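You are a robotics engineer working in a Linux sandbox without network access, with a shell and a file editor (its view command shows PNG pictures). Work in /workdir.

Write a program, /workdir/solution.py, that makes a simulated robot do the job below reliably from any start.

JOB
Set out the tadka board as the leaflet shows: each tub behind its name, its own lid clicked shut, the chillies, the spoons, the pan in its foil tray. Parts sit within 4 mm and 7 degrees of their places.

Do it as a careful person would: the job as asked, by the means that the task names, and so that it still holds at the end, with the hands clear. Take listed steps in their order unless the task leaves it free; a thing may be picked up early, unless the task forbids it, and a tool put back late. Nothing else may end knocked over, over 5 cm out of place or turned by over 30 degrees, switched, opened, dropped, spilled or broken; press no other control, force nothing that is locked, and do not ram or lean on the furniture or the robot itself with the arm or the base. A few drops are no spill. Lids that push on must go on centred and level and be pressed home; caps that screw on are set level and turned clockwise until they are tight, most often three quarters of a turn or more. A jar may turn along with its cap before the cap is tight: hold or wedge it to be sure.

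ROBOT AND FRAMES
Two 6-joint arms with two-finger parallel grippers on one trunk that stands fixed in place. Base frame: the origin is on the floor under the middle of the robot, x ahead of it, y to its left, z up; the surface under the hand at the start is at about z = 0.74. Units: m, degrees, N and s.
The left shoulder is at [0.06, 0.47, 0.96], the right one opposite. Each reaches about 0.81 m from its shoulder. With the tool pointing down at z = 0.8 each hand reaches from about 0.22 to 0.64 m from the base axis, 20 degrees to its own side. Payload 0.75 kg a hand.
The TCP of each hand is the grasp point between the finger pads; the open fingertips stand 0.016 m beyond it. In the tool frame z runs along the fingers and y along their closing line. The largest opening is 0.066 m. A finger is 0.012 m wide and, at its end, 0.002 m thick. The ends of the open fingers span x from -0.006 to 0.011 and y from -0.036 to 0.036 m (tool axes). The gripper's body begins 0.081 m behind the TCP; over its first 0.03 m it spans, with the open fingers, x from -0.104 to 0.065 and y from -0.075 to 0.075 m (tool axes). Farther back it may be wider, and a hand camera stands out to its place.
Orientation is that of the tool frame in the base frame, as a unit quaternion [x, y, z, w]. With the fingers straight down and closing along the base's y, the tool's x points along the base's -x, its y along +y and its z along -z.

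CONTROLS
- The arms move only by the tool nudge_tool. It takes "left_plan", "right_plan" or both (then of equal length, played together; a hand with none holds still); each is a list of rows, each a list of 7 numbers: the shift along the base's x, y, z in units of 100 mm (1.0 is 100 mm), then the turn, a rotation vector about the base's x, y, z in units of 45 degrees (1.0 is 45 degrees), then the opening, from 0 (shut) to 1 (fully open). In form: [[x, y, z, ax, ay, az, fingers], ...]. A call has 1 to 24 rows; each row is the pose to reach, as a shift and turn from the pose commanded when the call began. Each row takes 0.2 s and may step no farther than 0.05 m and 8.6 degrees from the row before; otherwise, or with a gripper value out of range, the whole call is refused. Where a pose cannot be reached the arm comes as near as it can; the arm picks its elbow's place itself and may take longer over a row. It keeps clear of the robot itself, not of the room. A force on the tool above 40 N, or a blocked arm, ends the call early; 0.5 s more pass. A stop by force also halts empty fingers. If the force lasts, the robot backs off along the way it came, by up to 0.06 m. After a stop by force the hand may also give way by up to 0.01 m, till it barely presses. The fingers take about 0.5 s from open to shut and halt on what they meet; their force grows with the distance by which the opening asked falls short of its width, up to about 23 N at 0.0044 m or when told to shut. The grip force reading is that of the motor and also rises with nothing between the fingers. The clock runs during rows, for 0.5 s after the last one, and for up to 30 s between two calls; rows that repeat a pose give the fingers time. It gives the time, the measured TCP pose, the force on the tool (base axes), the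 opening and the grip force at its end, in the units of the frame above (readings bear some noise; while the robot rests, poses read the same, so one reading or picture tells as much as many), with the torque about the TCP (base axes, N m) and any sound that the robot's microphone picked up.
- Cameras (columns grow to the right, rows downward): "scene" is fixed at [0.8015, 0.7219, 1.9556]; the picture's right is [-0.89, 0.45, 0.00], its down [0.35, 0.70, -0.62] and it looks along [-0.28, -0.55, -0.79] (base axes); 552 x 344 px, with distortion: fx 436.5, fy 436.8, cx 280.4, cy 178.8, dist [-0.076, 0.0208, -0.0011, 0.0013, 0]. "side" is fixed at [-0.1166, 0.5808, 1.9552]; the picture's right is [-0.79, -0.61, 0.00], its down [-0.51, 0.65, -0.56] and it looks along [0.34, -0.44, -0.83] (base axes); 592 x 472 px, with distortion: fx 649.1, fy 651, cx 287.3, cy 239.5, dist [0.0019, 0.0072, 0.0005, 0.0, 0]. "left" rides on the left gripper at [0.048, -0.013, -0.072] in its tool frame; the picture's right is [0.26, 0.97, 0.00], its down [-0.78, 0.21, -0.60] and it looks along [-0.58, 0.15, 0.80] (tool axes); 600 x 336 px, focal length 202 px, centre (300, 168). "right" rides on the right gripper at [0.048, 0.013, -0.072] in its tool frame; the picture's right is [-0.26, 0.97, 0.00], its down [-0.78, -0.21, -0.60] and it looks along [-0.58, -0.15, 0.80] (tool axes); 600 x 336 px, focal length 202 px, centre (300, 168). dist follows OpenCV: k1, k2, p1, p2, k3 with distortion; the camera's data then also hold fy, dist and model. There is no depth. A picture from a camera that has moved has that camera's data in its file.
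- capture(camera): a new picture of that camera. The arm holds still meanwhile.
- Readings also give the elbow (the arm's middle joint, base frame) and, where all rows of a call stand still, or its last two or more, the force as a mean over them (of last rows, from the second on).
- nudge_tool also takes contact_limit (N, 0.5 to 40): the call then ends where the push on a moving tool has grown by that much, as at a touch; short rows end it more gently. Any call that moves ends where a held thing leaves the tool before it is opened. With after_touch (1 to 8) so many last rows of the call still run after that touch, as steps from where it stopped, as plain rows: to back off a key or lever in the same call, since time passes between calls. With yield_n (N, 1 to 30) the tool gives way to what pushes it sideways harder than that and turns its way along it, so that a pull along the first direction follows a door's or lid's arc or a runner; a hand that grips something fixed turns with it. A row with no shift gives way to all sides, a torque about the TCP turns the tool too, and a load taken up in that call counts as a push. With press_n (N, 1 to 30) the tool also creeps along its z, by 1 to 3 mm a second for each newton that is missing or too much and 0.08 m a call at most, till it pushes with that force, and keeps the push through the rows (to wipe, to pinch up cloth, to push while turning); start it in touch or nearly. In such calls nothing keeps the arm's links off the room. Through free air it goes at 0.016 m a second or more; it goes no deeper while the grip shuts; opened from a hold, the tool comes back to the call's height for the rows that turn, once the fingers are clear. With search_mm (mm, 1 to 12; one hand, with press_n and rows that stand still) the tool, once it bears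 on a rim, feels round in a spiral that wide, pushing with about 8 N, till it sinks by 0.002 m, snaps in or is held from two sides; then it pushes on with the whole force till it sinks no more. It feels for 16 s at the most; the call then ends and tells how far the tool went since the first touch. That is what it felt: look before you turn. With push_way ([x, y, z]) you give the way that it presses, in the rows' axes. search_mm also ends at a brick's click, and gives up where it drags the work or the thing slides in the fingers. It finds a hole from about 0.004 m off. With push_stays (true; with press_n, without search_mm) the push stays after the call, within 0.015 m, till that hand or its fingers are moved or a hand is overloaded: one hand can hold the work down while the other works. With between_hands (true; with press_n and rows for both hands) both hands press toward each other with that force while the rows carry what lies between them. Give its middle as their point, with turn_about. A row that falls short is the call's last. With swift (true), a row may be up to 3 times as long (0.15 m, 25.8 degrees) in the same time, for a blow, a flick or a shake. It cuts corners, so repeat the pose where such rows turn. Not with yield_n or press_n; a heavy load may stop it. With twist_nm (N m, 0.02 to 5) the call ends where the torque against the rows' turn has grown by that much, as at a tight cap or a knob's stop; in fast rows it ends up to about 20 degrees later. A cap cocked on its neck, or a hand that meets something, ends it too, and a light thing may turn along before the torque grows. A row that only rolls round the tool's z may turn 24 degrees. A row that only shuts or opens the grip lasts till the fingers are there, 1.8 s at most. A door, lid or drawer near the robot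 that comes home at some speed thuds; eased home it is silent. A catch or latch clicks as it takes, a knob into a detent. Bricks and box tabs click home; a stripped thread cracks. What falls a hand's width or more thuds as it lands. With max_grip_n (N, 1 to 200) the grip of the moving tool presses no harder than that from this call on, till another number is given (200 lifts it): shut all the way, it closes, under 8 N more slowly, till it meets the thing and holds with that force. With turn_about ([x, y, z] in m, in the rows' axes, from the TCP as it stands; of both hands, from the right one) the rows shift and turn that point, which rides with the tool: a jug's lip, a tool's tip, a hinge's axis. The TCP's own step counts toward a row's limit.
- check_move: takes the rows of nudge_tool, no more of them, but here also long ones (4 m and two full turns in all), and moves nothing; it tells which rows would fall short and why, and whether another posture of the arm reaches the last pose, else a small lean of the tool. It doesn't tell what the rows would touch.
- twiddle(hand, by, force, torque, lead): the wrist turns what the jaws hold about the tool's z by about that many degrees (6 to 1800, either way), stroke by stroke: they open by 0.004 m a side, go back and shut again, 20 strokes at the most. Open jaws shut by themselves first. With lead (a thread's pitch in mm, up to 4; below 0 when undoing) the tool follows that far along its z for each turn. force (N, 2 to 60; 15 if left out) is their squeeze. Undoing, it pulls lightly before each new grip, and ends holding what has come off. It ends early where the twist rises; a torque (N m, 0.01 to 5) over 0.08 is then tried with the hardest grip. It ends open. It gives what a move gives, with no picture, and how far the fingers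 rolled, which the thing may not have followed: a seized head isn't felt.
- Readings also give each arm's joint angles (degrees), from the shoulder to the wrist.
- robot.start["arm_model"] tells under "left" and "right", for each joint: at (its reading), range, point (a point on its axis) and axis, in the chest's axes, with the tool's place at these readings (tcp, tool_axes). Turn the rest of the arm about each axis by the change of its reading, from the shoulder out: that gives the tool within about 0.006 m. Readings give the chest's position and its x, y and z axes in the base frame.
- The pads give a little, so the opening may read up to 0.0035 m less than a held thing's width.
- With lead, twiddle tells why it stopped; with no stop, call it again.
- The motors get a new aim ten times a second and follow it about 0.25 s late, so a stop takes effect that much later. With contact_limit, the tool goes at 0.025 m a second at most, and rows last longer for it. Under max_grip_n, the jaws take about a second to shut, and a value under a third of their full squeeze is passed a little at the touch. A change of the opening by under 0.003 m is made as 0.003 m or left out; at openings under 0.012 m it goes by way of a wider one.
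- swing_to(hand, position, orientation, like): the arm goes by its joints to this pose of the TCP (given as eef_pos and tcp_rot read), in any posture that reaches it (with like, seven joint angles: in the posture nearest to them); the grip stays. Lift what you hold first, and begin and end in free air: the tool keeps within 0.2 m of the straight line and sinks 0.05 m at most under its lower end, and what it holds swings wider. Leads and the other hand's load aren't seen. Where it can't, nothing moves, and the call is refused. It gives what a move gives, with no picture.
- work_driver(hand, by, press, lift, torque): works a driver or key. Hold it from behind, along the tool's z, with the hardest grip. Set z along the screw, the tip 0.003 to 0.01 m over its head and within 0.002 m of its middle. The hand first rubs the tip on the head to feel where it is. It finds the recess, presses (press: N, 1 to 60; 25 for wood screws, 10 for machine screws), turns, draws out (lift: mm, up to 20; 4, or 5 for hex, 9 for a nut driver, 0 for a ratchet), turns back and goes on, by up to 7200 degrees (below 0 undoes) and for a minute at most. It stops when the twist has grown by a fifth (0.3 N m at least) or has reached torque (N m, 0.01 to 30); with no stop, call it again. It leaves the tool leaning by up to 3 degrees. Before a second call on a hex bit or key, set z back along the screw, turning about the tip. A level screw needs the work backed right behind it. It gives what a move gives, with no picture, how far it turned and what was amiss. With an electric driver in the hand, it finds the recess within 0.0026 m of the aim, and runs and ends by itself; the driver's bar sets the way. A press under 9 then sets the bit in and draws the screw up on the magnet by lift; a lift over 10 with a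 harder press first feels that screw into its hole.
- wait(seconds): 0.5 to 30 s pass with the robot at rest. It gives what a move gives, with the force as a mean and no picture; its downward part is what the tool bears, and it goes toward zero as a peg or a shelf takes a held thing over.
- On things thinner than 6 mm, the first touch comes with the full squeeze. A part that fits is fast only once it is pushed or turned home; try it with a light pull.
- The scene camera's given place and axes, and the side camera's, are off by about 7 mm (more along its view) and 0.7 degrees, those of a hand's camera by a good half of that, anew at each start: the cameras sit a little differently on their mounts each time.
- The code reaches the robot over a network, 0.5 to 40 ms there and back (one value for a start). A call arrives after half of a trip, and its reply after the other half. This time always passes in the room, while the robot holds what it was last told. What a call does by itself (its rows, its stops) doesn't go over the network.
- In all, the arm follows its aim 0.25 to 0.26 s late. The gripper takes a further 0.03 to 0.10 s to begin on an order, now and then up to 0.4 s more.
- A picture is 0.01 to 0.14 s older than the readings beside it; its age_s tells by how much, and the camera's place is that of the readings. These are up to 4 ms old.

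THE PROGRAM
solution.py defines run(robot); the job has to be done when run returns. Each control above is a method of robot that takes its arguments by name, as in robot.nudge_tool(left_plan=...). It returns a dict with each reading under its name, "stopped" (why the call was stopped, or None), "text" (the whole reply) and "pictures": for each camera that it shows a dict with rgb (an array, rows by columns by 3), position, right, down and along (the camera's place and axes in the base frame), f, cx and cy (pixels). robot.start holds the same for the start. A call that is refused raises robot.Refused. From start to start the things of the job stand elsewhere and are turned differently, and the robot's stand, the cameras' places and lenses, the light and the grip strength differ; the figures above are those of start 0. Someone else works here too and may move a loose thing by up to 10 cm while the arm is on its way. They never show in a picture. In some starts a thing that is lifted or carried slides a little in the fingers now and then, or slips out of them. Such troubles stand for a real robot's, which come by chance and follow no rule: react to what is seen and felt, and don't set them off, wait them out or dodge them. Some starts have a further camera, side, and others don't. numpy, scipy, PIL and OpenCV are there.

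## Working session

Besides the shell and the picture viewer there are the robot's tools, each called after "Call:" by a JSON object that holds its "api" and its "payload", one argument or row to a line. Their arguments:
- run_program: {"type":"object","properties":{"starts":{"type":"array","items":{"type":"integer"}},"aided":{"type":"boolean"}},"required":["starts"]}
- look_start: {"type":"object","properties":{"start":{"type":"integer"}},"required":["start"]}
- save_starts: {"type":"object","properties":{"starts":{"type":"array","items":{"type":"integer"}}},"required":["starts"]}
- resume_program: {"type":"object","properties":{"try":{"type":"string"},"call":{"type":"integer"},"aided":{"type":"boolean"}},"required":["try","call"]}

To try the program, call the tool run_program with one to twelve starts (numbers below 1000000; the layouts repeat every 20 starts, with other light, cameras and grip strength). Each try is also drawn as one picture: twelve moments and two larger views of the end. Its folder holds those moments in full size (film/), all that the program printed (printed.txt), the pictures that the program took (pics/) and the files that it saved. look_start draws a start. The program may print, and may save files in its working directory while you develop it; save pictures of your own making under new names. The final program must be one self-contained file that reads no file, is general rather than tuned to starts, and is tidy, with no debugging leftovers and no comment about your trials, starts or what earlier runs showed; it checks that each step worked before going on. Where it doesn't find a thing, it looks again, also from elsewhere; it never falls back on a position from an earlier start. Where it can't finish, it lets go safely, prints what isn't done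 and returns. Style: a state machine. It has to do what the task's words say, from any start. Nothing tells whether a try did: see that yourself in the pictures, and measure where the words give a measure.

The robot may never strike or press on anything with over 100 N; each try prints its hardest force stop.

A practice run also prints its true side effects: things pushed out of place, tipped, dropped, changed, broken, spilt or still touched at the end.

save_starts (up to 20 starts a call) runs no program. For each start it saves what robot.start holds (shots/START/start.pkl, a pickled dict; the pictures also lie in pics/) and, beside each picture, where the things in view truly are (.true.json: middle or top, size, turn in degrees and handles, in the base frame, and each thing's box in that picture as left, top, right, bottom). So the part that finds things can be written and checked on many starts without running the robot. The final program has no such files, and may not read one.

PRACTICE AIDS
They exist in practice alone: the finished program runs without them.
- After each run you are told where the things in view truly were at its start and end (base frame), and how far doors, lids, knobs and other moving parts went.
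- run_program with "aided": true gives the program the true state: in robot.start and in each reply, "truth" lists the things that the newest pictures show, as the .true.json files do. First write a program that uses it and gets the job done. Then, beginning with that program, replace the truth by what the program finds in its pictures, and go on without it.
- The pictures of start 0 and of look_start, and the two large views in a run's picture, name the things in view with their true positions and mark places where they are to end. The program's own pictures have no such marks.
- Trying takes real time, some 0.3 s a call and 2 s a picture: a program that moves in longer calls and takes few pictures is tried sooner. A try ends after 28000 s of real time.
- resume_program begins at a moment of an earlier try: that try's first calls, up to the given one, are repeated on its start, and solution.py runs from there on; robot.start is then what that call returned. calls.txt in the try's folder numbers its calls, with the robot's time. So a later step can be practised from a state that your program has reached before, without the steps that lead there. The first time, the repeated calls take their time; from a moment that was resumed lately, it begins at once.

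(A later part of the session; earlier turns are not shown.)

```bash
cd /workdir && cat src/10_geometry.py src/20_vision.py
```

```text
"""Sets out the tadka board: tubs, lids, chillies, spoons, then the foil tray and the pan.

Everything is found with the hand cameras, which also keep the soft arms calibrated against the
board. The state machine in Job takes one part at a time through find, plan, approach, grasp, carry,
set down, press and check, and goes back as far as needed whenever a step has not worked.
"""
import collections
import enum
import itertools
import math
from dataclasses import dataclass, field

import cv2
import numpy as np
from scipy.ndimage import grey_closing, uniform_filter1d
from scipy.spatial.transform import Rotation

# ----------------------------------------------------------------------------------------------
# Poses are 4 x 4 matrices in the base frame; lengths are in metres and angles in radians.
# ----------------------------------------------------------------------------------------------
MM = 0.001
DEG = math.pi / 180
UP = np.array([0.0, 0.0, 1.0])


def rot_x(a):
    c, s = math.cos(a), math.sin(a)
    return np.array([[1.0, 0, 0], [0, c, -s], [0, s, c]])


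def rot_y(a):
    c, s = math.cos(a), math.sin(a)
    return np.array([[c, 0, s], [0, 1.0, 0], [-s, 0, c]])


def rot_z(a):
    c, s = math.cos(a), math.sin(a)
    return np.array([[c, -s, 0], [s, c, 0], [0, 0, 1.0]])


def from_rotvec(v):
    return cv2.Rodrigues(np.array(v, float))[0]


def to_rotvec(rotation):
    return Rotation.from_matrix(rotation).as_rotvec()


def pose(position=(0, 0, 0), rotation=None):
    matrix = np.eye(4)
    matrix[:3, 3] = position
    if rotation is not None:
        matrix[:3, :3] = rotation
    return matrix


def inverse(matrix):
    return pose(-matrix[:3, :3].T @ matrix[:3, 3], matrix[:3, :3].T)


def apply(matrix, points):
    return np.asarray(points, float) @ matrix[:3, :3].T + matrix[:3, 3]


def shifted(matrix, shift):
    return pose(matrix[:3, 3] + shift, matrix[:3, :3])


def raised(matrices, height):
    return pose(height * UP) @ matrices


def backed(tools, distance):
    return tools @ pose(-distance * UP)


def spun(matrix, angle, centre):
    """The pose turned about the vertical through the centre."""
    return twisted(matrix, np.r_[angle * UP, 0, 0, 0], centre)


def twisted(matrix, twist, centre):
    """The pose turned by twist[:3] about centre and then shifted by twist[3:]."""
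    turn = from_rotvec(twist[:3])
    return pose(turn @ (matrix[:3, 3] - centre) + centre + twist[3:], turn @ matrix[:3, :3])


def twist_between(first, second):
    """The turn and the shift of the origin that lead from one pose to another."""
    return np.r_[to_rotvec(second[:3, :3] @ first[:3, :3].T), second[:3, 3] - first[:3, 3]]


def blend(first, second, share):
    return twisted(first, twist_between(first, second) * share, first[:3, 3])


def yaw_of(matrix):
    return math.atan2(matrix[1, 0] - matrix[0, 1], matrix[0, 0] + matrix[1, 1])


def tilt_of(matrix):
    return math.acos(min(1.0, max(-1.0, matrix[2, 2])))


def levelled(matrix, height):
    return pose([matrix[0, 3], matrix[1, 3], height], rot_z(yaw_of(matrix)))


def wrap(angle):
    return (angle + math.pi) % (2 * math.pi) - math.pi


def norm(vector):
    return float(np.linalg.norm(vector))


def unit(vectors):
    return vectors / (np.linalg.norm(vectors, axis=-1, keepdims=True) + 1e-12)


def bearings(angles):
    """Level unit vectors at these angles from the x axis."""
    return np.stack([np.cos(angles), np.sin(angles), np.zeros_like(angles)], -1)


def tool_rotation(heading, lean):
    """Fingers down, then leaning toward the heading; they close across it, the camera trails."""
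    return rot_z(heading) @ rot_y(math.pi - lean)


# ----------------------------------------------------------------------------------------------
# Kinematics: waist, shoulder, elbow, forearm roll, wrist pitch, wrist roll.
# ----------------------------------------------------------------------------------------------
SIDES = {"left": 1, "right": -1}
UPPER_ARM = np.array([0.0595, 0.0, 0.3])
UPPER_LENGTH = norm(UPPER_ARM)
UPPER_BEND = math.atan2(UPPER_ARM[0], UPPER_ARM[2])
FOREARM = 0.3
WRIST_TO_TCP = 0.1998
JOINT_RANGE = np.array([[-170, -100, 20, -160, 5, -172], [170, 69.7, 170, 160, 125, 172]]) * DEG
SLACK_WEIGHTS = np.array([[2, 2, 1, 1, 1, 1.5], [2, 4, 2, 1, 2, 1.5]])


def shoulder(hand):
    return np.array([0.06, 0.47 * SIDES[hand], 0.96])


def forward(hand, q):
    """The tool's pose and its Jacobian (turn, then shift) at the joint angles q."""
    waist = rot_z(q[0])
    upper = waist @ rot_y(q[1])
    fore = upper @ rot_y(q[2])
    rolled = fore @ rot_z(q[3])
    tool = rolled @ rot_y(q[4]) @ rot_z(q[5])
    root = shoulder(hand)
    elbow = root + upper @ UPPER_ARM
    wrist = elbow + fore[:, 2] * FOREARM
    tcp = wrist + tool[:, 2] * WRIST_TO_TCP
    axes = np.array([waist[:, 2], waist[:, 1], waist[:, 1], fore[:, 2], rolled[:, 1], tool[:, 2]])
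    levers = tcp - np.array([root, root, elbow, wrist, wrist, wrist])
    return pose(tcp, tool), np.vstack([axes.T, np.cross(axes, levers).T])


def joints_for(hand, tools):
    """The elbow-up joint angles for tool poses; out of reach the elbow angle falls below its bend."""
    x, y, z = np.moveaxis(tools[..., :3, 3] - tools[..., :3, 2] * WRIST_TO_TCP - shoulder(hand), -1, 0)
    cosine = (x * x + y * y + z * z - UPPER_LENGTH ** 2 - FOREARM ** 2) / (2 * UPPER_LENGTH * FOREARM)
    bend = np.arccos(np.clip(cosine, -1, 1))
    upper = np.arctan2(np.hypot(x, y), z) - np.arctan2(FOREARM * np.sin(bend), UPPER_LENGTH + FOREARM * np.cos(bend))
    waist = np.arctan2(y, x)
    c, s, down, out = (value[..., None] for value in (np.cos(waist), np.sin(waist),
                                                      np.cos(upper + bend), np.sin(upper + bend)))
    radial = c * tools[..., 0, :3] + s * tools[..., 1, :3]
    sideways = c * tools[..., 1, :3] - s * tools[..., 0, :3]
    under, along = down * radial - out * tools[..., 2, :3], out * radial + down * tools[..., 2, :3]
    return np.stack([waist, upper - UPPER_BEND, bend + UPPER_BEND - np.maximum(0, cosine - 1),
                     np.arctan2(sideways[..., 2], under[..., 2]), np.arccos(np.clip(along[..., 2], -1, 1)),
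                     np.arctan2(along[..., 1], -along[..., 0])], -1)


def slack(joints):
    """How far the joints are from their stops, from the stretched arm and from the straight wrist."""
    return np.minimum((joints - JOINT_RANGE[0]) * SLACK_WEIGHTS[0], (JOINT_RANGE[1] - joints) * SLACK_WEIGHTS[1]).min(-1)


# ----------------------------------------------------------------------------------------------
# Seeing: the known outline of a thing is fitted to the edges in the hand cameras' pictures.
# ----------------------------------------------------------------------------------------------
@dataclass(frozen=True)
class Paint:
    """The mix of colour channels that rises into a thing, its hues, its saturations and a clear step."""
    channel: tuple = (0.0, 0.6, 0.4)
    hue: tuple = (-180, 180)
    saturation: tuple = (0.0, 1.0)
    contrast: float = 0.12


PLAIN = Paint()
PALE = Paint(saturation=(0.0, 0.2), contrast=0.04)
PAINTS = {"yellow": Paint((0.0, 0.7, -0.7), (37, 60), (0.45, 1.0)),
          "green": Paint((-0.7, 0.7, 0.0), (85, 185), (0.18, 1.0)),
          "red": Paint((0.7, -0.7, 0.0), (-20, 13), (0.4, 1.0)),
          "blue": Paint((-0.7, 0.0, 0.7), (200, 265), (0.2, 1.0)),
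          "black": Paint((-0.3, -0.4, -0.3), saturation=(0.0, 0.22)),
          "white": Paint((0.0, 0.4, 0.6), saturation=(0.0, 0.14)),
          "maroon": Paint((0.2, -0.6, -0.2), (-30, 12), (0.15, 0.8))}
RISES, FALLS, EITHER = 1.0, -1.0, 0.0


class Outline:
    """Sample points of edges, each with its direction, its inner side and how the channel steps there."""

    def __init__(self, paint=PLAIN, rows=None):
        self.paint = paint
        self.rows = np.zeros((0, 10)) if rows is None else rows

    points = property(lambda self: self.rows[:, 0:3])
    along = property(lambda self: self.rows[:, 3:6])
    inward = property(lambda self: self.rows[:, 6:9])
    step = property(lambda self: self.rows[:, 9])

    def __len__(self):
        return len(self.rows)

    def __getitem__(self, selection):
        return Outline(self.paint, self.rows[selection])

    def thinned(self, count):
        return self[np.unique(np.linspace(0, len(self) - 1, min(count, len(self))).astype(int))]

    def add(self, points, along, inward, step=EITHER):
        columns = [np.broadcast_to(column, np.shape(points)) for column in (points, along, inward)]
        self.rows = np.vstack([self.rows, np.column_stack([*columns, np.full(len(points), step)])])
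        return self

    def line(self, start, end, inward, count, step=EITHER):
        start, end = np.array(start, float), np.array(end, float)
        shares = 0.04 + 0.92 * (np.arange(count)[:, None] + 0.5) / count
        return self.add(start + shares * (end - start), unit(end - start), inward, step)

    def rectangle(self, x0, x1, y0, y1, z, spacing, step=EITHER):
        across, deep = max(2, round((x1 - x0) / spacing)), max(2, round((y1 - y0) / spacing))
        self.line((x0, y0, z), (x1, y0, z), (0, 1, 0), across, step)
        self.line((x0, y1, z), (x1, y1, z), (0, -1, 0), across, step)
        self.line((x0, y0, z), (x0, y1, z), (1, 0, 0), deep, step)
        return self.line((x1, y0, z), (x1, y1, z), (-1, 0, 0), deep, step)

    def arc(self, centre, radius, count, step=EITHER, middle=0.0, span=2 * math.pi):
        outward = bearings(middle + span * ((np.arange(count) + 0.5) / count - 0.5))
        return self.add(np.array(centre) + radius * outward, np.cross(UP, outward), -outward, step)

    def silhouette(self, clouds, eye, spacing, step=EITHER):
        """Adds the contour, as seen from the eye, of a body made of these convex clouds of points."""
        sight = unit(np.vstack(clouds).mean(0) - eye)
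        sideways = unit(np.cross(sight, (0.48, 0.6, 0.64)))
        axes = np.array([sideways, np.cross(sight, sideways), sight]).T

        def flatten(points):
            local = (points - eye) @ axes
            return local[:, :2] / np.maximum(local[:, 2:], 0.01)

        rings = [cloud[cv2.convexHull(flatten(cloud).astype(np.float32), returnPoints=False)[:, 0]]
                 for cloud in clouds]
        for ring in rings:
            sides = np.roll(ring, -1, 0) - ring
            lengths = np.linalg.norm(np.cross(sides, unit(ring - eye)), axis=1) + 1e-9
            ends = np.cumsum(lengths)
            marks = np.arange(0.5 * spacing, ends[-1], spacing)
            side = np.searchsorted(ends, marks)
            points = ring[side] + sides[side] * (1 - (ends[side] - marks) / lengths[side])[:, None]
            keep = np.ones(len(points), bool)
            for other in (flatten(other) for other in rings if other is not ring):
                edges, offsets = np.roll(other, -1, 0) - other, flatten(points)[:, None] - other
                keep &= (edges[:, 0] * offsets[..., 1] - edges[:, 1] * offsets[..., 0]).min(1) < 0
            self.add(points[keep], unit(sides[side][keep]), unit(ring.mean(0) - points[keep]), step)
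        return self

    def placed(self, matrix):
        turn = matrix[:3, :3].T
        return Outline(self.paint, np.column_stack([apply(matrix, self.points), self.along @ turn,
                                                    self.inward @ turn, self.step]))


class Solid:
    """A box or an upright cylinder that stands on the origin of its pose."""

    def __init__(self, place, size, round_=False):
        self.place, self.size, self.round = place, size, round_
        self.half = np.array(size, float) / 2
        self.local = shifted(inverse(place), [0, 0, -self.half[2]])

    def placed(self, matrix):
        return Solid(matrix @ self.place, self.size, self.round)

    def distance(self, points):
        """How far each point lies outside (below 0: inside)."""
        p = np.abs(apply(self.local, points))
        if self.round:
            gaps = np.stack([np.hypot(p[..., 0], p[..., 1]) - self.half[0], p[..., 2] - self.half[2]], -1)
        else:
            gaps = p - self.half
        return np.linalg.norm(np.maximum(gaps, 0), axis=-1) + np.minimum(gaps.max(-1), 0)

    def hides(self, eye, points, margin):
        """Which points lie behind the solid, grown by margin, as seen from the eye."""
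        origin, half = apply(self.local, eye), self.half + margin
        rays = apply(self.local, points) - origin + 1e-9
        low, high = (-half - origin) / rays, (half - origin) / rays
        enter, leave = np.minimum(low, high), np.maximum(low, high)
        if self.round:
            square = (rays[:, :2] ** 2).sum(1)
            closest = -(rays[:, :2] @ origin[:2]) / square
            chord = closest ** 2 - (origin[:2] @ origin[:2] - half[0] ** 2) / square
            chord = np.sign(chord) * np.sqrt(np.abs(chord))
            enter[:, :2], leave[:, :2] = (closest - chord)[:, None], (closest + chord)[:, None]
        enter, leave = enter.max(1), leave.min(1)
        return (enter < leave) & (enter < 1) & (leave > 0)


class View:
    """A picture with the camera's pose. Its colour cast is taken from the dark grey fingers."""

    def __init__(self, picture, camera, hand=None, q=None):
        self.camera, self.hand, self.q = camera, hand, q
        self.rgb = picture["rgb"].astype(np.float32)
        self.smooth = cv2.GaussianBlur(self.rgb, (0, 0), 0.7)
        colours = self.smooth[::3, ::3].reshape(-1, 3) + 4
        dark = colours[np.argsort(colours.max(1))[:len(colours) // 5]]
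        grey = np.median(dark / dark.mean(1, keepdims=True), 0)
        self.hsv = cv2.cvtColor((self.smooth + 4) / grey, cv2.COLOR_RGB2HSV)
        self.focal = float(picture["f"])
        self.centre = np.array([picture["cx"], picture["cy"]], float) - 0.5
        self.free = np.zeros(self.rgb.shape[:2], np.uint8)
        self.free[2:-2, 2:-2] = 1

    @property
    def eye(self):
        return self.camera[:3, 3]

    def project(self, points):
        local = (np.asarray(points) - self.eye) @ self.camera[:3, :3]
        depth = np.maximum(local[..., 2:], 0.002)
        return np.clip(local[..., :2] / depth * self.focal + self.centre, -8000, 8000)

    @staticmethod
    def sample(image, pixels, how=cv2.INTER_LINEAR, border=cv2.BORDER_REPLICATE):
        flat = pixels.reshape(-1, 2).astype(np.float32)
        grid = np.vstack([flat, np.zeros((256 - len(flat) % 256, 2), np.float32)]).reshape(-1, 256, 2)
        values = cv2.remap(image, grid, None, how, borderMode=border).reshape(-1, *image.shape[2:])
        return values[:len(flat)].reshape(pixels.shape[:-1] + image.shape[2:])

    def shows(self, pixels):
        return self.sample(self.free, pixels, cv2.INTER_NEAREST, cv2.BORDER_CONSTANT) > 0

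    def cover(self, points, margin=3):
        """Leaves out the part of the picture that the hull of these points takes up."""
        hull = cv2.convexHull(np.rint(self.project(points)).astype(np.int32))
        cv2.fillConvexPoly(self.free, hull, 0)
        cv2.polylines(self.free, [hull], True, 0, 2 * margin + 1)

    def painted(self, paint, pixels=None):
        """Which pixels have the paint's colour."""
        hsv = self.hsv if pixels is None else self.sample(self.hsv, pixels, cv2.INTER_NEAREST)
        hue, saturation = (hsv[..., 0] - paint.hue[0]) % 360, hsv[..., 1]
        return ((hue <= paint.hue[1] - paint.hue[0]) & (saturation >= paint.saturation[0])
                & (saturation <= paint.saturation[1]))

    def slopes(self, paint, blur):
        """The steps of the paint's channel to the right and downward, softened for a coarse search."""
        level = cv2.GaussianBlur(np.log(self.rgb + 14) @ np.float32(paint.channel), (0, 0), blur)
        size = 2 * round(1.5 * blur) + 1
        near = cv2.dilate(self.painted(paint).astype(np.uint8), np.ones((size, size), np.uint8)) & self.free
        down, right = np.gradient(level)
        return np.dstack([right, down]) * (near * np.float32(2.5 * blur / paint.contrast))[..., None]

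    def normals(self, outline):
        """Where the edge points appear, and the direction across each edge toward its inside."""
        pixels = self.project(outline.points)
        along = unit(self.project(outline.points + 1e-4 * outline.along) - pixels)
        across = np.c_[along[:, 1], -along[:, 0]]
        inward = self.project(outline.points + 1e-4 * outline.inward) - pixels
        return pixels, across * np.where((across * inward).sum(1) < 0, -1, 1)[:, None]

    def sees(self, points, solids=(), margin=1.5 * MM):
        keep = self.shows(self.project(points)) & ((points - self.eye) @ self.camera[:3, 2] > 0.02)
        for solid in solids:
            keep &= ~solid.hides(self.eye, points, margin)
        return keep


def agreement(slopes, across, step):
    """From 0 to 1, how well coarse slopes answer edges with these normals and steps."""
    rise = slopes[..., 0] * across[..., 0] + slopes[..., 1] * across[..., 1]
    skew = slopes[..., 0] * across[..., 1] - slopes[..., 1] * across[..., 0]
    rise = np.maximum(np.where(step == EITHER, np.abs(rise), rise * np.float32(step)) - np.abs(skew), 0)
    return rise / (rise + 1)


def peaks_of(scores, count):
    """The flat indices of the highest local maxima of a grid of scores."""
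    peaks = np.flatnonzero(scores >= cv2.dilate(scores, np.ones((5, 5), np.uint8)))
    return peaks[np.argsort(-scores.ravel()[peaks])[:count]]


def best_shifts(view, outline, reach, count):
    """The shifts of the outline's image, up to reach pixels, that lay it best on edges."""
    outline = outline.thinned(160)
    pixels, across = view.normals(outline)
    stride = 1 if reach <= 10 else 2
    steps = np.arange(-(reach // stride), reach // stride + 1) * stride
    shifts = np.stack(np.meshgrid(steps, steps), -1)
    slopes = view.sample(view.slopes(outline.paint, 1.3), shifts[:, :, None] + pixels,
                         cv2.INTER_NEAREST, cv2.BORDER_CONSTANT)
    scores = agreement(slopes, across, outline.step).sum(-1) * (1 - 0.1 * (shifts ** 2).sum(-1) / reach ** 2)
    return shifts.reshape(-1, 2)[peaks_of(scores, count)]


def find_edges(view, outline, reach):
    """For each edge point, how far across its edge the picture's edge lies (nan if there is none)."""
    pixels, across = view.normals(outline)
    steps = np.arange(-math.ceil(reach) - 2, math.ceil(reach) + 2.1, 0.5)
    places = pixels[:, None] + steps[:, None] * across[:, None]
    colours = view.sample(view.smooth, places)
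    rises, levels = colours[:, 2:] - colours[:, :-2], 0.5 * (colours[:, 2:] + colours[:, :-2]) + 14
    response = (rises / levels) @ outline.paint.channel * view.shows(places[:, 1:-1])
    signs = np.where(outline.step[:, None] == EITHER, np.sign(response), outline.step[:, None])
    response, steps = response * signs, steps[1:-1]
    here = response[:, 2:-2]
    score = np.tanh(0.6 * here / outline.paint.contrast) * np.exp(-0.5 * (steps[2:-2] / (0.7 * reach)) ** 2)
    score *= (here >= response[:, 3:-1]) & (here > response[:, 1:-3]) & (here > 0.3 * outline.paint.contrast)

    # The edge's exact place is taken from the plain slope: the relative one leans to the darker side.
    rows, best = np.arange(len(outline)), score.argmax(1) + 2
    weights = signs[rows, best, None] * outline.paint.channel / levels[rows, best]
    window = np.einsum("nkc,nc->nk", rises[rows[:, None], best[:, None] + np.arange(-2, 3)], weights)
    top = window[:, 1:4].argmax(1) + 1
    before, here, after = (window[rows, top + k] for k in (-1, 0, 1))
    offset = np.clip(0.25 * (before - after) / np.minimum(before - 2 * here + after, -1e-6), -0.4, 0.4)
    return np.where(score.max(1) > 0, steps[best + top - 2] + offset, np.nan), across


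def edge_jacobian(view, points, across, centre):
    """How a twist about the centre moves the points' images along the given directions."""
    local = (points - view.eye) @ view.camera[:3, :3]
    slant = -(across * local[:, :2]).sum(1) / local[:, 2]
    gradient = (np.c_[across, slant] * view.focal / local[:, 2:]) @ view.camera[:3, :3].T
    return np.c_[np.cross(points - centre, gradient), gradient]


@dataclass
class Fit:
    """A fitted pose, how many edge points were in sight and matched, and the spread of its twist."""
    place: np.ndarray
    centre: np.ndarray
    seen: int = 0
    matched: int = 0
    painted: float = 0.0
    covariance: np.ndarray = field(default_factory=lambda: np.eye(6))

    @property
    def share(self):
        return self.matched / max(1, self.seen)

    @property
    def merit(self):
        return self.matched * self.share


def spread(turn, shift):
    """A covariance of a twist from its standard deviations."""
    return np.diag(np.r_[np.broadcast_to(turn, 3), np.broadcast_to(shift, 3)] ** 2 + 1e-14)


def fit_outline(views, shape, guess, prior, centre=None, search=0, solids=(), tries=1):
    """Fits a thing's pose; shape(eye) is its outline in its own frame. Searches in the first view."""
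    centre = guess[:3, 3] if centre is None else centre
    information = np.linalg.inv(prior)

    def in_sight(view, place):
        outline = shape(apply(inverse(place), view.eye)).placed(place)
        return outline[view.sees(outline.points, solids)]

    def refine(twist, reaches):
        for reach in reaches:
            offsets, jacobians, colours = [], [], []
            for view in views:
                outline = in_sight(view, twisted(guess, twist, centre))
                offset, across = find_edges(view, outline, reach)
                offsets.append(offset)
                jacobians.append(edge_jacobian(view, outline.points, across, centre + twist[3:]))
                colours.append(view.painted(outline.paint, view.project(outline.points) + 2.5 * across))
            offsets = np.concatenate(offsets)
            seen, found = len(offsets), np.isfinite(offsets)
            if seen < 8:
                return Fit(guess, centre)
            offsets, jacobian = offsets[found], np.vstack(jacobians)[found]
            step, scale = np.zeros(6), max(0.4, reach / 4)
            for _ in range(4):
                weighted = jacobian.T / (1 + ((offsets - jacobian @ step) / scale) ** 2) / (4 * scale ** 2)
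                normal = weighted @ jacobian + information
                step = np.linalg.solve(normal, weighted @ offsets - information @ twist)
            twist = twist + step
        leeway = np.maximum(0.9, 0.7 * MM * np.linalg.norm(jacobian[:, 3:], axis=1))
        matched = int((np.abs(offsets - jacobian @ step) < leeway).sum())
        return Fit(twisted(guess, twist, centre), centre + twist[3:], seen, matched,
                   np.concatenate(colours).mean(), np.linalg.inv(normal))

    outline = in_sight(views[0], guess)
    if search == 0 or len(outline) < 8:
        return refine(np.zeros(6), (4, 3, 2.5, 2))
    points = np.repeat(outline.thinned(20).points, 2, 0)
    directions = np.tile(np.eye(2), (len(points) // 2, 1))
    jacobian = edge_jacobian(views[0], points, directions, centre)
    gain = np.linalg.solve(jacobian.T @ jacobian / 25 + information, jacobian.T @ directions / 25)
    reaches = (7, 5, 4, 3, 2, 2) if search > 12 else (4, 3, 2.5, 2, 2)
    fits = [refine(gain @ shift, reaches) for shift in best_shifts(views[0], outline, search, tries)]
    return max(fits, key=lambda fit: fit.merit)


def sweep(view, slopes, outline, origins, yaws):
    """The summed agreement of the outline set at each origin and yaw, and how much of it is in sight."""
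    axes = view.camera[:3, :3]
    cos, sin = (np.float32(f(yaws))[:, None] for f in (np.cos, np.sin))

    def turned(vectors):
        parts = (vectors * (1, 1, 0), np.cross(UP, vectors), vectors * UP)
        level, quarter, upright = (np.float32(part @ axes).T[:, None] for part in parts)
        return level * cos + quarter * sin + upright

    x, y, z = turned(outline.points) + np.float32((origins - view.eye) @ axes).T[:, :, None]
    z = np.maximum(z, 0.002)
    x, y = x / z, y / z
    (ax, ay, az), (ix, iy, iz) = turned(outline.along), turned(outline.inward)
    across = np.stack([ay - y * az, x * az - ax], -1)
    side = np.sign(across[..., 0] * (ix - x * iz) + across[..., 1] * (iy - y * iz))
    across *= (side / (np.hypot(across[..., 0], across[..., 1]) + 1e-6))[..., None]
    pixels = np.clip(np.stack([x, y], -1) * view.focal + np.float32(view.centre), -8000, 8000)
    found = view.sample(slopes, pixels, cv2.INTER_NEAREST, cv2.BORDER_CONSTANT)
    return agreement(found, across, outline.step).mean(1), view.shows(pixels).mean(1)
```

```bash
cd /workdir && cat src/24_gripper.py src/25_board.py src/26_things.py
```

```text
# ----------------------------------------------------------------------------------------------
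# The gripper, in the tool's frame. A finger's points are given for the shut finger on the +y side.
# ----------------------------------------------------------------------------------------------
FULL_OPENING = 0.066
FINGERTIP = np.array([0.0042, 0.0, 0.0155])
CAMERA = np.array([0.048, 0.0, -0.072])
FINGER_EDGES = np.array([[14.7, 14.4, -14], [8.9, 0.1, 16.3], [-0.4, -0.65, 14.3], [-18.05, 4.2, -35]]) * MM
KNUCKLE = [[17.8, 4, -30], [17.8, 22, -30]]
FINGER_PIECES = [np.array(piece) * MM for piece in (
    [[8.9, -0.8, 16.3], [8.9, 0.7, 16.3], [-0.4, -0.7, 14.3], [-0.4, 0.7, 14.3], *KNUCKLE,
     *itertools.product((-25.7, 21.2), (6.2, 24), (-55,))],
    [[19.2 + 9.3 * math.cos(a), y, -49.8 + 9.3 * math.sin(a)]
     for a in np.arange(12) * math.pi / 6 for y in (4.7, 25)] + KNUCKLE,
    list(itertools.product((-20, 21.2), (6.2, 24.3), (-53, -77))))]


def on_fingers(points, width):
    """The points as they lie on either finger at this opening."""
    return [(points + [0, width / 2, 0]) * [1, side, 1] for side in (1, -1)]


def lattice(xs, ys, zs):
    """All points with these coordinates, given in mm."""
    return np.array(list(itertools.product(xs, ys, zs))) * MM


def gripper_points(width):
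    """Points all over the gripper, and the room that each needs round it."""
    sections = []
    for depth in (0, 4, 9, 15, 22, 30, 39, 50, 62, 75):
        xs = np.linspace(-0.4 - 0.36 * depth, 8.9 + (0.19 if depth < 50 else 0.28) * depth, 3 + depth // 20)
        sections.append(lattice(xs, (0.1 * depth - 0.7, min(25, 0.8 + 0.46 * depth)), [16.3 - depth]))
        sections[-1][:, 2] -= (8.9 * MM - sections[-1][:, 0]) * 0.21 * (depth == 0)
    points = np.vstack([*on_fingers(np.vstack(sections), width),
                        lattice((-20, 0, 20), np.linspace(-75, 75, 9), (-73, -98)),
                        lattice((35, 50, 65), (-28, -9, 9, 28), (-68, -92)),
                        lattice((-110, -83, -55), np.linspace(-45, 45, 5), (-92, -140)),
                        lattice((-35, 0, 35), (-35, 0, 35), (-130, -170, -210))])
    return points, 1 * MM + 0.05 * (FINGERTIP[2] - points[:, 2])


def pinch(point, heading, lean, depth=0.0):
    """The tool's pose with the point between its fingers, this deep behind their tips."""
    rotation = tool_rotation(heading, lean)
    return pose(point - rotation @ (FINGERTIP - depth * UP), rotation)


def finger_outline(width):
    outline = Outline(Paint(contrast=0.25))
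    for side, (outer, front, back, inner) in zip((1, -1), on_fingers(FINGER_EDGES, width)):
        outline.line(outer, front, (-1, 0, 0), 25, FALLS)
        outline.line(front, back, (0, side, -1), 6, FALLS)
        outline.line(back, inner, (1, side, 0), 30, FALLS)
    return outline


def cover_fingers(view, tool, width):
    for piece in FINGER_PIECES:
        for points in on_fingers(piece, width):
            view.cover(apply(tool, points))


def fit_fingers(pictures, mount):
    """Fits the open fingers to what stays dark in all the pictures. Gives that view and the fit."""
    brightest = np.max([picture["rgb"].max(2) for picture in pictures], 0)
    backlit = np.maximum(brightest, 1.6 * np.percentile(brightest, 25) + 10)
    view, outline = View({**pictures[0], "rgb": np.dstack([backlit] * 3)}, mount), finger_outline(FULL_OPENING)
    fits = [fit_outline([view], lambda eye: outline, pose(mount[:3, 2] * depth * MM), spread(1 * DEG, 6 * MM),
                        view.eye, search=40, tries=2) for depth in (-14, -5, 5, 14)]
    return view, max(fits, key=lambda fit: fit.merit)


# ----------------------------------------------------------------------------------------------
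# The board. Its frame lies in the middle of its top face, x to its right and y to its back.
# ----------------------------------------------------------------------------------------------
TABLE = 0.74
MAT_TOP = 0.749
BOARD_TOP = 0.766
WELLS = {"yellow": (0.038, 0.092), "green": (0.110, 0.092), "red": (0.038, 0.012),
         "black": (0.110, 0.012), "white": (0.038, -0.068), "blue": (0.110, -0.068)}
SPICES = {"yellow": "ghee", "green": "hing", "red": "cumin",
          "black": "mustard", "white": "garlic", "blue": "turmeric"}
WELL_RADIUS = 0.0224
HOLE_DEPTH = 0.0138
RECESS, RECESS_RADIUS = (-0.073, -0.060), 0.063
GROOVES, GROOVE_Y = (-0.113, -0.073, -0.033), 0.052
TRAY_TOP, TRAY_FLOOR = 0.0062, 0.002
SLOTS, SLOT_Y = (-0.1191, -0.0711, -0.0311), 0.114
RAIL_TOP, SLOT_FLOOR = 0.036, 0.002
RAIL = Solid(pose([-0.0731, 0.1139, 0]), (0.1244, 0.0219, RAIL_TOP))


def make_board_outline():
    outline = Outline().rectangle(-0.145, 0.145, -0.13, 0.13, 0, 7 * MM)
    for x, y in WELLS.values():
        outline.arc((x, y, 0), WELL_RADIUS, 30, FALLS)
        outline.rectangle(x - 0.0282, x + 0.0282, y - 0.04, y - 0.0267, 0, 4.5 * MM, RISES)
    outline.arc((*RECESS, 0), RECESS_RADIUS, 60, FALLS)
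    outline.rectangle(-0.1354, -0.0108, 0.011, 0.093, TRAY_TOP, 6 * MM, RISES)
    for x in GROOVES:
        outline.rectangle(x - 0.013, x + 0.0128, GROOVE_Y - 0.0352, GROOVE_Y + 0.0352, TRAY_TOP, 6 * MM, FALLS)
    outline.rectangle(-0.1353, -0.0109, 0.103, 0.1248, RAIL_TOP, 4 * MM)
    for x in SLOTS:
        outline.rectangle(x - 0.0073, x + 0.0073, SLOT_Y - 0.0019, SLOT_Y + 0.0019, RAIL_TOP, 2.4 * MM, FALLS)
    return outline


BOARD_OUTLINE = make_board_outline()


def board_shape(eye):
    return BOARD_OUTLINE[~RAIL.hides(eye, BOARD_OUTLINE.points, -0.3 * MM)]


# ----------------------------------------------------------------------------------------------
# The things. Each has its frame in the middle of its foot, with z up as it stands in its place.
# ----------------------------------------------------------------------------------------------
ALL_ROUND = range(0, 360, 15)
LEANS = (-30, -15, 0, 10, 20, 30, 40)


def rings(*profile, count=48):
    """The cloud of a round body, from pairs of radius and height in mm."""
    around = bearings(np.arange(count) * 2 * math.pi / count)
    return np.vstack([(radius * around + height * UP) * MM for radius, height in profile])


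def pod(*stations):
    """A cloud of oval rings across x, from their x, y, half width and half height in mm."""
    angles = np.arange(16) * math.pi / 8
    return np.vstack([np.c_[np.full(16, x), y + wide * np.cos(angles), 6 + high * np.sin(angles)]
                      for x, y, wide, high in stations]) * MM


def solid_round(cloud):
    """The upright cylinder or the box that holds the cloud."""
    low, high = cloud.min(0), cloud.max(0)
    upright = low[2] == 0 and np.hypot(cloud[:, 0], cloud[:, 1]).max() < high[0] + 0.1 * MM
    return Solid(pose((low + high) / 2 * (1, 1, 0) + low * UP), high - low, upright)


@dataclass
class Grasp:
    """The tool's pose in a thing's frame, and how little that way of taking it is liked."""
    tool: np.ndarray
    cost: float = 0.0


def pinches(point, headings, leans=LEANS, best_lean=15, depth=0.0, cost=0.0):
    """Grasps of a point; lengths are in mm and angles in degrees."""
    return [Grasp(pinch(np.array(point) * MM, heading * DEG, lean * DEG, depth * MM),
                  cost + ((lean - best_lean) / 50) ** 2) for heading in headings for lean in leans]


@dataclass
class Rest:
    """A way to lie: the pose over a point of the support, the yaws to try, and the likely supports."""
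    attitude: np.ndarray
    yaws: int
    heights: tuple = (MAT_TOP, TABLE, BOARD_TOP)
    period: float = 2 * math.pi
    hidden: float = -1.0


class Thing:
    """Something to be seen and kept clear of. `place` is its pose, or None while that is unknown."""
    clouds = ()                                 # its convex pieces
    paint, step, spacing = PLAIN, EITHER, 3 * MM
    rests = (Rest(np.eye(4), 1),)
    typical_eye = UP                            # whence its outline is typical
    grain = 4 * MM                              # the step of a search for it
    leeway = spread([0, 0, 8 * DEG], [4 * MM, 4 * MM, 1.5 * MM])
    least_share = 0.5
    grasps = ()

    def __init__(self, name):
        self.tools = np.array([grasp.tool for grasp in self.grasps])
        self.liking = np.exp([-grasp.cost for grasp in self.grasps])
        self.name, self.place, self.last_seen = name, None, None
        self.body = [solid_round(cloud) for cloud in self.clouds]
        self.points = np.vstack(self.clouds)
        low, high = self.points.min(0), self.points.max(0)
        self.middle, self.reach = (low + high) / 2, norm(high - low) / 2

    @property
    def centre(self):
        return apply(self.place, self.middle)

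    def shape(self, eye):
        return Outline(self.paint).silhouette(self.clouds, eye, self.spacing, self.step)

    def accepts(self, fit):
        return fit.matched > self.least_share * (fit.seen + 10) and fit.painted > 0.35

    def solids(self):
        return [] if self.place is None else [solid.placed(self.place) for solid in self.body]

    def lose(self):
        if self.place is not None:
            self.place, self.last_seen = None, self.centre


class Board(Thing):
    """It is taken by the walls between its holes and its edges."""
    clouds = (lattice((-145, 145), (-130, 130), (-26, 0)), lattice((-135.4, -10.8), (11, 93), (0, 6.2)),
              lattice((-135.3, -10.9), (103, 124.8), (0, 36)))
    rests = (Rest(np.eye(4), 60, (BOARD_TOP,)),)
    grain = 10 * MM
    leeway = spread([3 * DEG, 3 * DEG, 5 * DEG], 10 * MM)
    least_share = 0.6
    grasps = [grasp for point, heading in (((-140.5, -60, -7), 90), ((-73, -126.5, -7), 0),
                                           *(((138.7, y, -7), 90) for y in (-68, 12, 92)),
                                           *(((x, 122.2, -7), 0) for x in (38, 110)))
              for grasp in pinches(point, (heading, heading + 180))]
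    gape = 30 * MM

    def shape(self, eye):
        return board_shape(eye)


class Mat(Thing):
    clouds = (lattice((-160, 160), (-125, 125), (0, 9)),)
    rests = (Rest(np.eye(4), 120, (TABLE,), math.pi),)

    def shape(self, eye):
        return Outline(PALE).rectangle(-0.16, 0.16, -0.125, 0.125, 9 * MM, 8 * MM)


class Holder(Thing):
    clouds = (lattice((-75, 75), (-13, 13), (0, 36)),)
    rests = (Rest(np.eye(4), 60, (MAT_TOP, TABLE), math.pi),)

    def shape(self, eye):
        outline = Outline(PALE).rectangle(-0.075, 0.075, -0.013, 0.013, 36 * MM, self.spacing)
        foot = Outline().rectangle(-0.075, 0.075, -0.013, 0.013, 0, self.spacing)
        facing = ((foot.points - eye) * foot.inward).sum(1) > 0.01
        return outline.add(foot.points[facing], foot.along[facing], foot.inward[facing])


class Part(Thing):
    """A thing that goes on the board: `goal` is its place in the board's frame, `base` what it needs there."""
    girth, gape, squeeze = 0.0, 0.0, 12.0       # its width in the grip, the opening round it, the force
    socket = HOLE_DEPTH                         # how deep it goes into its place
    drop = -2 * MM                              # how far above its place the hand aims to let go
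    swivels = (0,)                              # by how many degrees the shutting fingers may turn it
    any_yaw = large = False
    tolerance = 2.6 * MM

    def __init__(self, name, goal, base=None):
        super().__init__(name)
        self.goal, self.base = goal, base
        self.load = self.points[::1 + len(self.points) // 70]
        self.done = False

    def miss(self, board):
        """How far it is from its goal: sideways, upward and by turn."""
        twist = twist_between(self.goal, inverse(board) @ self.place)
        return norm(twist[3:5]), twist[5], tilt_of(self.place) if self.any_yaw else norm(twist[:3])

    def sits(self, board, strict):
        sideways, upward, turn = self.miss(board)
        return (sideways < (self.tolerance if strict else 3.9 * MM) and abs(upward) < 4 * MM
                and turn < (4.5 if strict else 6.8) * DEG)


class RoundPart(Part):
    typical_eye = np.array([0.13, 0.0, 0.2])
    leeway = spread(0, [4 * MM, 4 * MM, 1.5 * MM])
    any_yaw = True


class Tub(RoundPart):
    """Its label faces -y. `doubt` tells by how much the label's bearing may be off."""
    clouds = (rings((18.6, 0), (20.1, 0.7), (20.75, 2.3), (20.75, 47.7)),)
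    step = RISES
    least_share = 0.42
    grasps = [grasp for heading in ALL_ROUND
              for grasp in pinches((0, 0, 31), [heading], LEANS, 25, 6, wrap((heading - 90) * DEG) ** 2 / 6)]
    girth, gape, squeeze = 41 * MM, 52 * MM, 12.0
    any_yaw = False
    tolerance = 3.5 * MM

    def __init__(self, colour):
        super().__init__(f"{SPICES[colour]} tub", pose((*WELLS[colour], -HOLE_DEPTH)))
        self.colour, self.paint = colour, PAINTS[colour]
        self.votes, self.doubt = np.zeros(360), math.pi

    def lose(self):
        super().lose()
        self.votes, self.doubt = np.zeros(360), math.pi

    def read_label(self, place, views, solids):
        """The place turned about its axis so that the label lies as seen now and, less so, before."""
        half, clear = {"white": (51, 0.3), "black": (57, 1.2)}.get(self.colour, (57, 0.6))
        outward = bearings(np.arange(360) * DEG - math.pi / 2)
        heights = np.array([11, 14.5, 37, 40.5, 20, 22, 24, 26, 28, 30, 32]) * MM
        wall = apply(place, 20.75 * MM * outward[:, None] + heights[:, None] * UP)
        votes = 0.15 * self.votes
        for view in views:
            sight = view.eye - wall[:, 7]
            facing = (unit(sight) * (outward @ place[:3, :3].T)).sum(1)
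            seen = view.sees(wall.reshape(-1, 3), solids, 0.0).reshape(360, -1)
            levels = np.log(view.sample(view.rgb, view.project(wall)) + 14) @ self.paint.channel
            bare = np.where(seen[:, :4], levels[:, :4], -np.inf).reshape(360, 2, 2).max(2)
            bare = np.where(np.isfinite(bare), bare, np.inf).min(1)
            usable = (facing > 0.3) & seen[:, 5:-1].all(1) & np.isfinite(bare)
            marks = np.clip((bare - np.where(seen[:, 4:], levels[:, 4:], 9).min(1)) / clear, 0, 1) * usable
            marks = grey_closing(marks, 13, mode="wrap")
            votes += (marks - 0.5) * usable * facing * (0.1 / norm(sight[0])) ** 2
        scores = uniform_filter1d(votes, 2 * half + 1, mode="wrap") * (2 * half + 1)
        near = np.flatnonzero(scores > scores.max() - 0.15) * DEG
        offsets = wrap(near - scores.argmax() * DEG)
        turn = scores.argmax() * DEG + (offsets.max() + offsets.min()) / 2
        self.doubt = max(np.ptp(offsets) / 2, 0 if scores.max() > 0.5 else 30 * DEG)
        self.votes = np.roll(votes, -round(turn / DEG))
        return place @ pose(rotation=rot_z(turn))


class Lid(RoundPart):
    HEIGHT = 12.8 * MM
    SEAT = 38.3 * MM
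    clouds = (rings((23.7, 0), (23.7, 11.6), (23.3, 12.4), (22.5, 12.8)),)
    step, spacing = RISES, 2.5 * MM
    grasps = pinches((0, 0, 5.5), ALL_ROUND)
    girth, gape, squeeze = 46.5 * MM, 58 * MM, 12.0
    socket, drop = 9.5 * MM, -1 * MM
    tolerance = 3.8 * MM

    def __init__(self, tub):
        super().__init__(f"{tub.colour} lid", raised(tub.goal, self.SEAT), tub)
        self.paint = tub.paint


class Chilli(Part):
    """Its tip points along +x. Where there is little room it is taken askew, and may turn in the grip."""
    clouds = (pod((-29.5, 3.4, 1.8, 1.7), (-28, 3.1, 5, 3.8), (-19, 1.1, 7.3, 4.8)),
              pod((-21, 1.2, 6.7, 4.5), (-12, 0.2, 9.6, 5.2), (-6, -0.5, 8.1, 5.2), (-1, -0.7, 5.8, 5)),
              pod((-3, -0.7, 5.8, 5), (8, -0.2, 8, 5), (18, 0.9, 5.3, 4.1), (30, 2.8, 0.9, 0.4)))
    paint, step, spacing = PAINTS["maroon"], RISES, 2.2 * MM
    rests = (Rest(np.eye(4), 24),)
    swivels = range(-54, 55, 9)
    grasps = [grasp for skew in (0, -12, 12, -24, 24, -36, 36)
              for grasp in pinches((-10, 0, 5), (skew, 180 + skew), cost=math.sqrt(abs(skew) / 25))]
    girth, gape, squeeze = 18.2 * MM, 36 * MM, 4.0
    socket, drop = TRAY_TOP - TRAY_FLOOR, 1.5 * MM

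    def __init__(self, name, groove):
        super().__init__(name, pose((groove, GROOVE_Y, TRAY_FLOOR), rot_z(math.pi / 2)))


class Spoon(Part):
    """Its hollow faces -y. It is taken by the edges of its handle."""
    spacing = 2.2 * MM
    typical_eye = np.array([0.0, -1.0, 0.1])
    leeway = spread([1.5 * DEG, 1.5 * DEG, 5 * DEG], [4 * MM, 4 * MM, 1.5 * MM])
    grasps = (pinches((0, 0, 48), [90], (29, 33), 40, 4, 0.3) + pinches((0, 0, 53), [90], (37, 45, 55, 65), 40, 4)
              + pinches((0, 0, 66), [90], (37, 45, 55, 65, 80, 95, 110, 125), 40, 4, 0.15))
    girth, gape, squeeze = 10 * MM, 19 * MM, 30.0
    socket, drop = RAIL_TOP - SLOT_FLOOR, -1 * MM
    tolerance = 3.5 * MM

    def __init__(self, name, slot, length, radius, depth):
        self.bowl = pose((0, -0.7 * MM, (length - radius) * MM), rot_x(-math.pi / 2))
        self.radius = radius * MM
        cap = rings(*[(radius * math.cos(a), depth * math.sin(a)) for a in np.arange(5) * 21 * DEG], count=24)
        handle = [lattice((-half, half), (-1, 1), [z])
                  for half, z in ((5.8, 0), (6, 33), (4.2, length - 2 * radius + 1))]
        self.clouds = (np.vstack(handle), apply(self.bowl, cap))
        standing = Rest(pose((0, 0, 4 * MM), rot_z(math.pi)), 6, (MAT_TOP,), math.pi, hidden=36 * MM)
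        face_up = pose((0, 0, 1 * MM), rot_x(math.atan2(depth - 1.7, length - radius) - math.pi / 2))
        face_down = pose((0, 0, 1.7 * MM), rot_z(math.pi) @ rot_x(math.pi / 2))
        self.rests = (standing, *(Rest(shifted(attitude, [0, -self.bowl[2, 3], 0]), 48)
                                  for attitude in (face_up, face_down)))
        super().__init__(name, pose((slot, SLOT_Y, SLOT_FLOOR)))
        self.body[1] = Solid(self.bowl, np.array([2 * radius, 2 * radius, depth]) * MM, True)

    def shape(self, eye):
        count = round(5 * self.radius / self.spacing) if eye[1] < 0 else 0
        hollow = Outline(Paint(contrast=0.08)).arc((0, 0, 0), self.radius, count, FALLS).placed(self.bowl)
        return hollow.silhouette(self.clouds, eye, self.spacing)

    def miss(self, board):
        """Its turn about the handle is left to the slot."""
        sideways, upward, turn = super().miss(board)
        return sideways, upward, tilt_of(self.place) if turn < 20 * DEG else turn


class Foil(RoundPart):
    """It is taken by its wall, gently."""
    clouds = (rings((60.5, 0), (60.5, 27)),)
    grasps = [Grasp(spun(grasp.tool, turn * DEG, np.zeros(3)), grasp.cost)
              for turn in ALL_ROUND for grasp in pinches((60, 0, 18.5), (-90, 90))]
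    girth, gape, squeeze = 2.5 * MM, 14 * MM, 4.0
    swivels = range(-15, 16, 3)
    large = True
    tolerance = 3.3 * MM

    def __init__(self):
        super().__init__("foil tray", pose((*RECESS, -HOLE_DEPTH)))

    def shape(self, eye):
        outline = Outline(PALE).arc((0, 0, 27.5 * MM), 60.6 * MM, 96)
        toward = math.atan2(eye[1], eye[0])
        outline.arc((0, 0, 1.5 * MM), 59.6 * MM, 30, middle=toward + math.pi, span=2.4)
        if math.hypot(eye[0], eye[1]) > 0.08:
            outline.arc((0, 0, 0), 59.6 * MM, 16, middle=toward, span=1.3)
        return outline


class Pan(Part):
    """Its handle points along +x."""
    clouds = (rings((47, 0), (53, 8), (53, 37)),
              np.vstack([lattice((70, 146), (-8.2, 8.2), (31, 43)), lattice((70, 146), (-10.2, 10.2), (33, 41))]))
    rests = (Rest(np.eye(4), 36),)
    grain = 6 * MM
    grasps = pinches((80, 0, 35), (0, 180), depth=3)
    girth, gape, squeeze = 21.5 * MM, 36 * MM, 30.0
    socket = 27 * MM
    large = True
    tolerance = 2.3 * MM

    def __init__(self, foil):
        super().__init__("pan", raised(foil.goal, 1 * MM) @ pose(rotation=rot_z(-math.pi / 2)), foil)

    def shape(self, eye):
        rim = Outline().arc((0, 0, 36.7 * MM), 50.4 * MM, 90, FALLS)
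        return rim.silhouette(self.clouds[1:], eye, self.spacing, FALLS)
```

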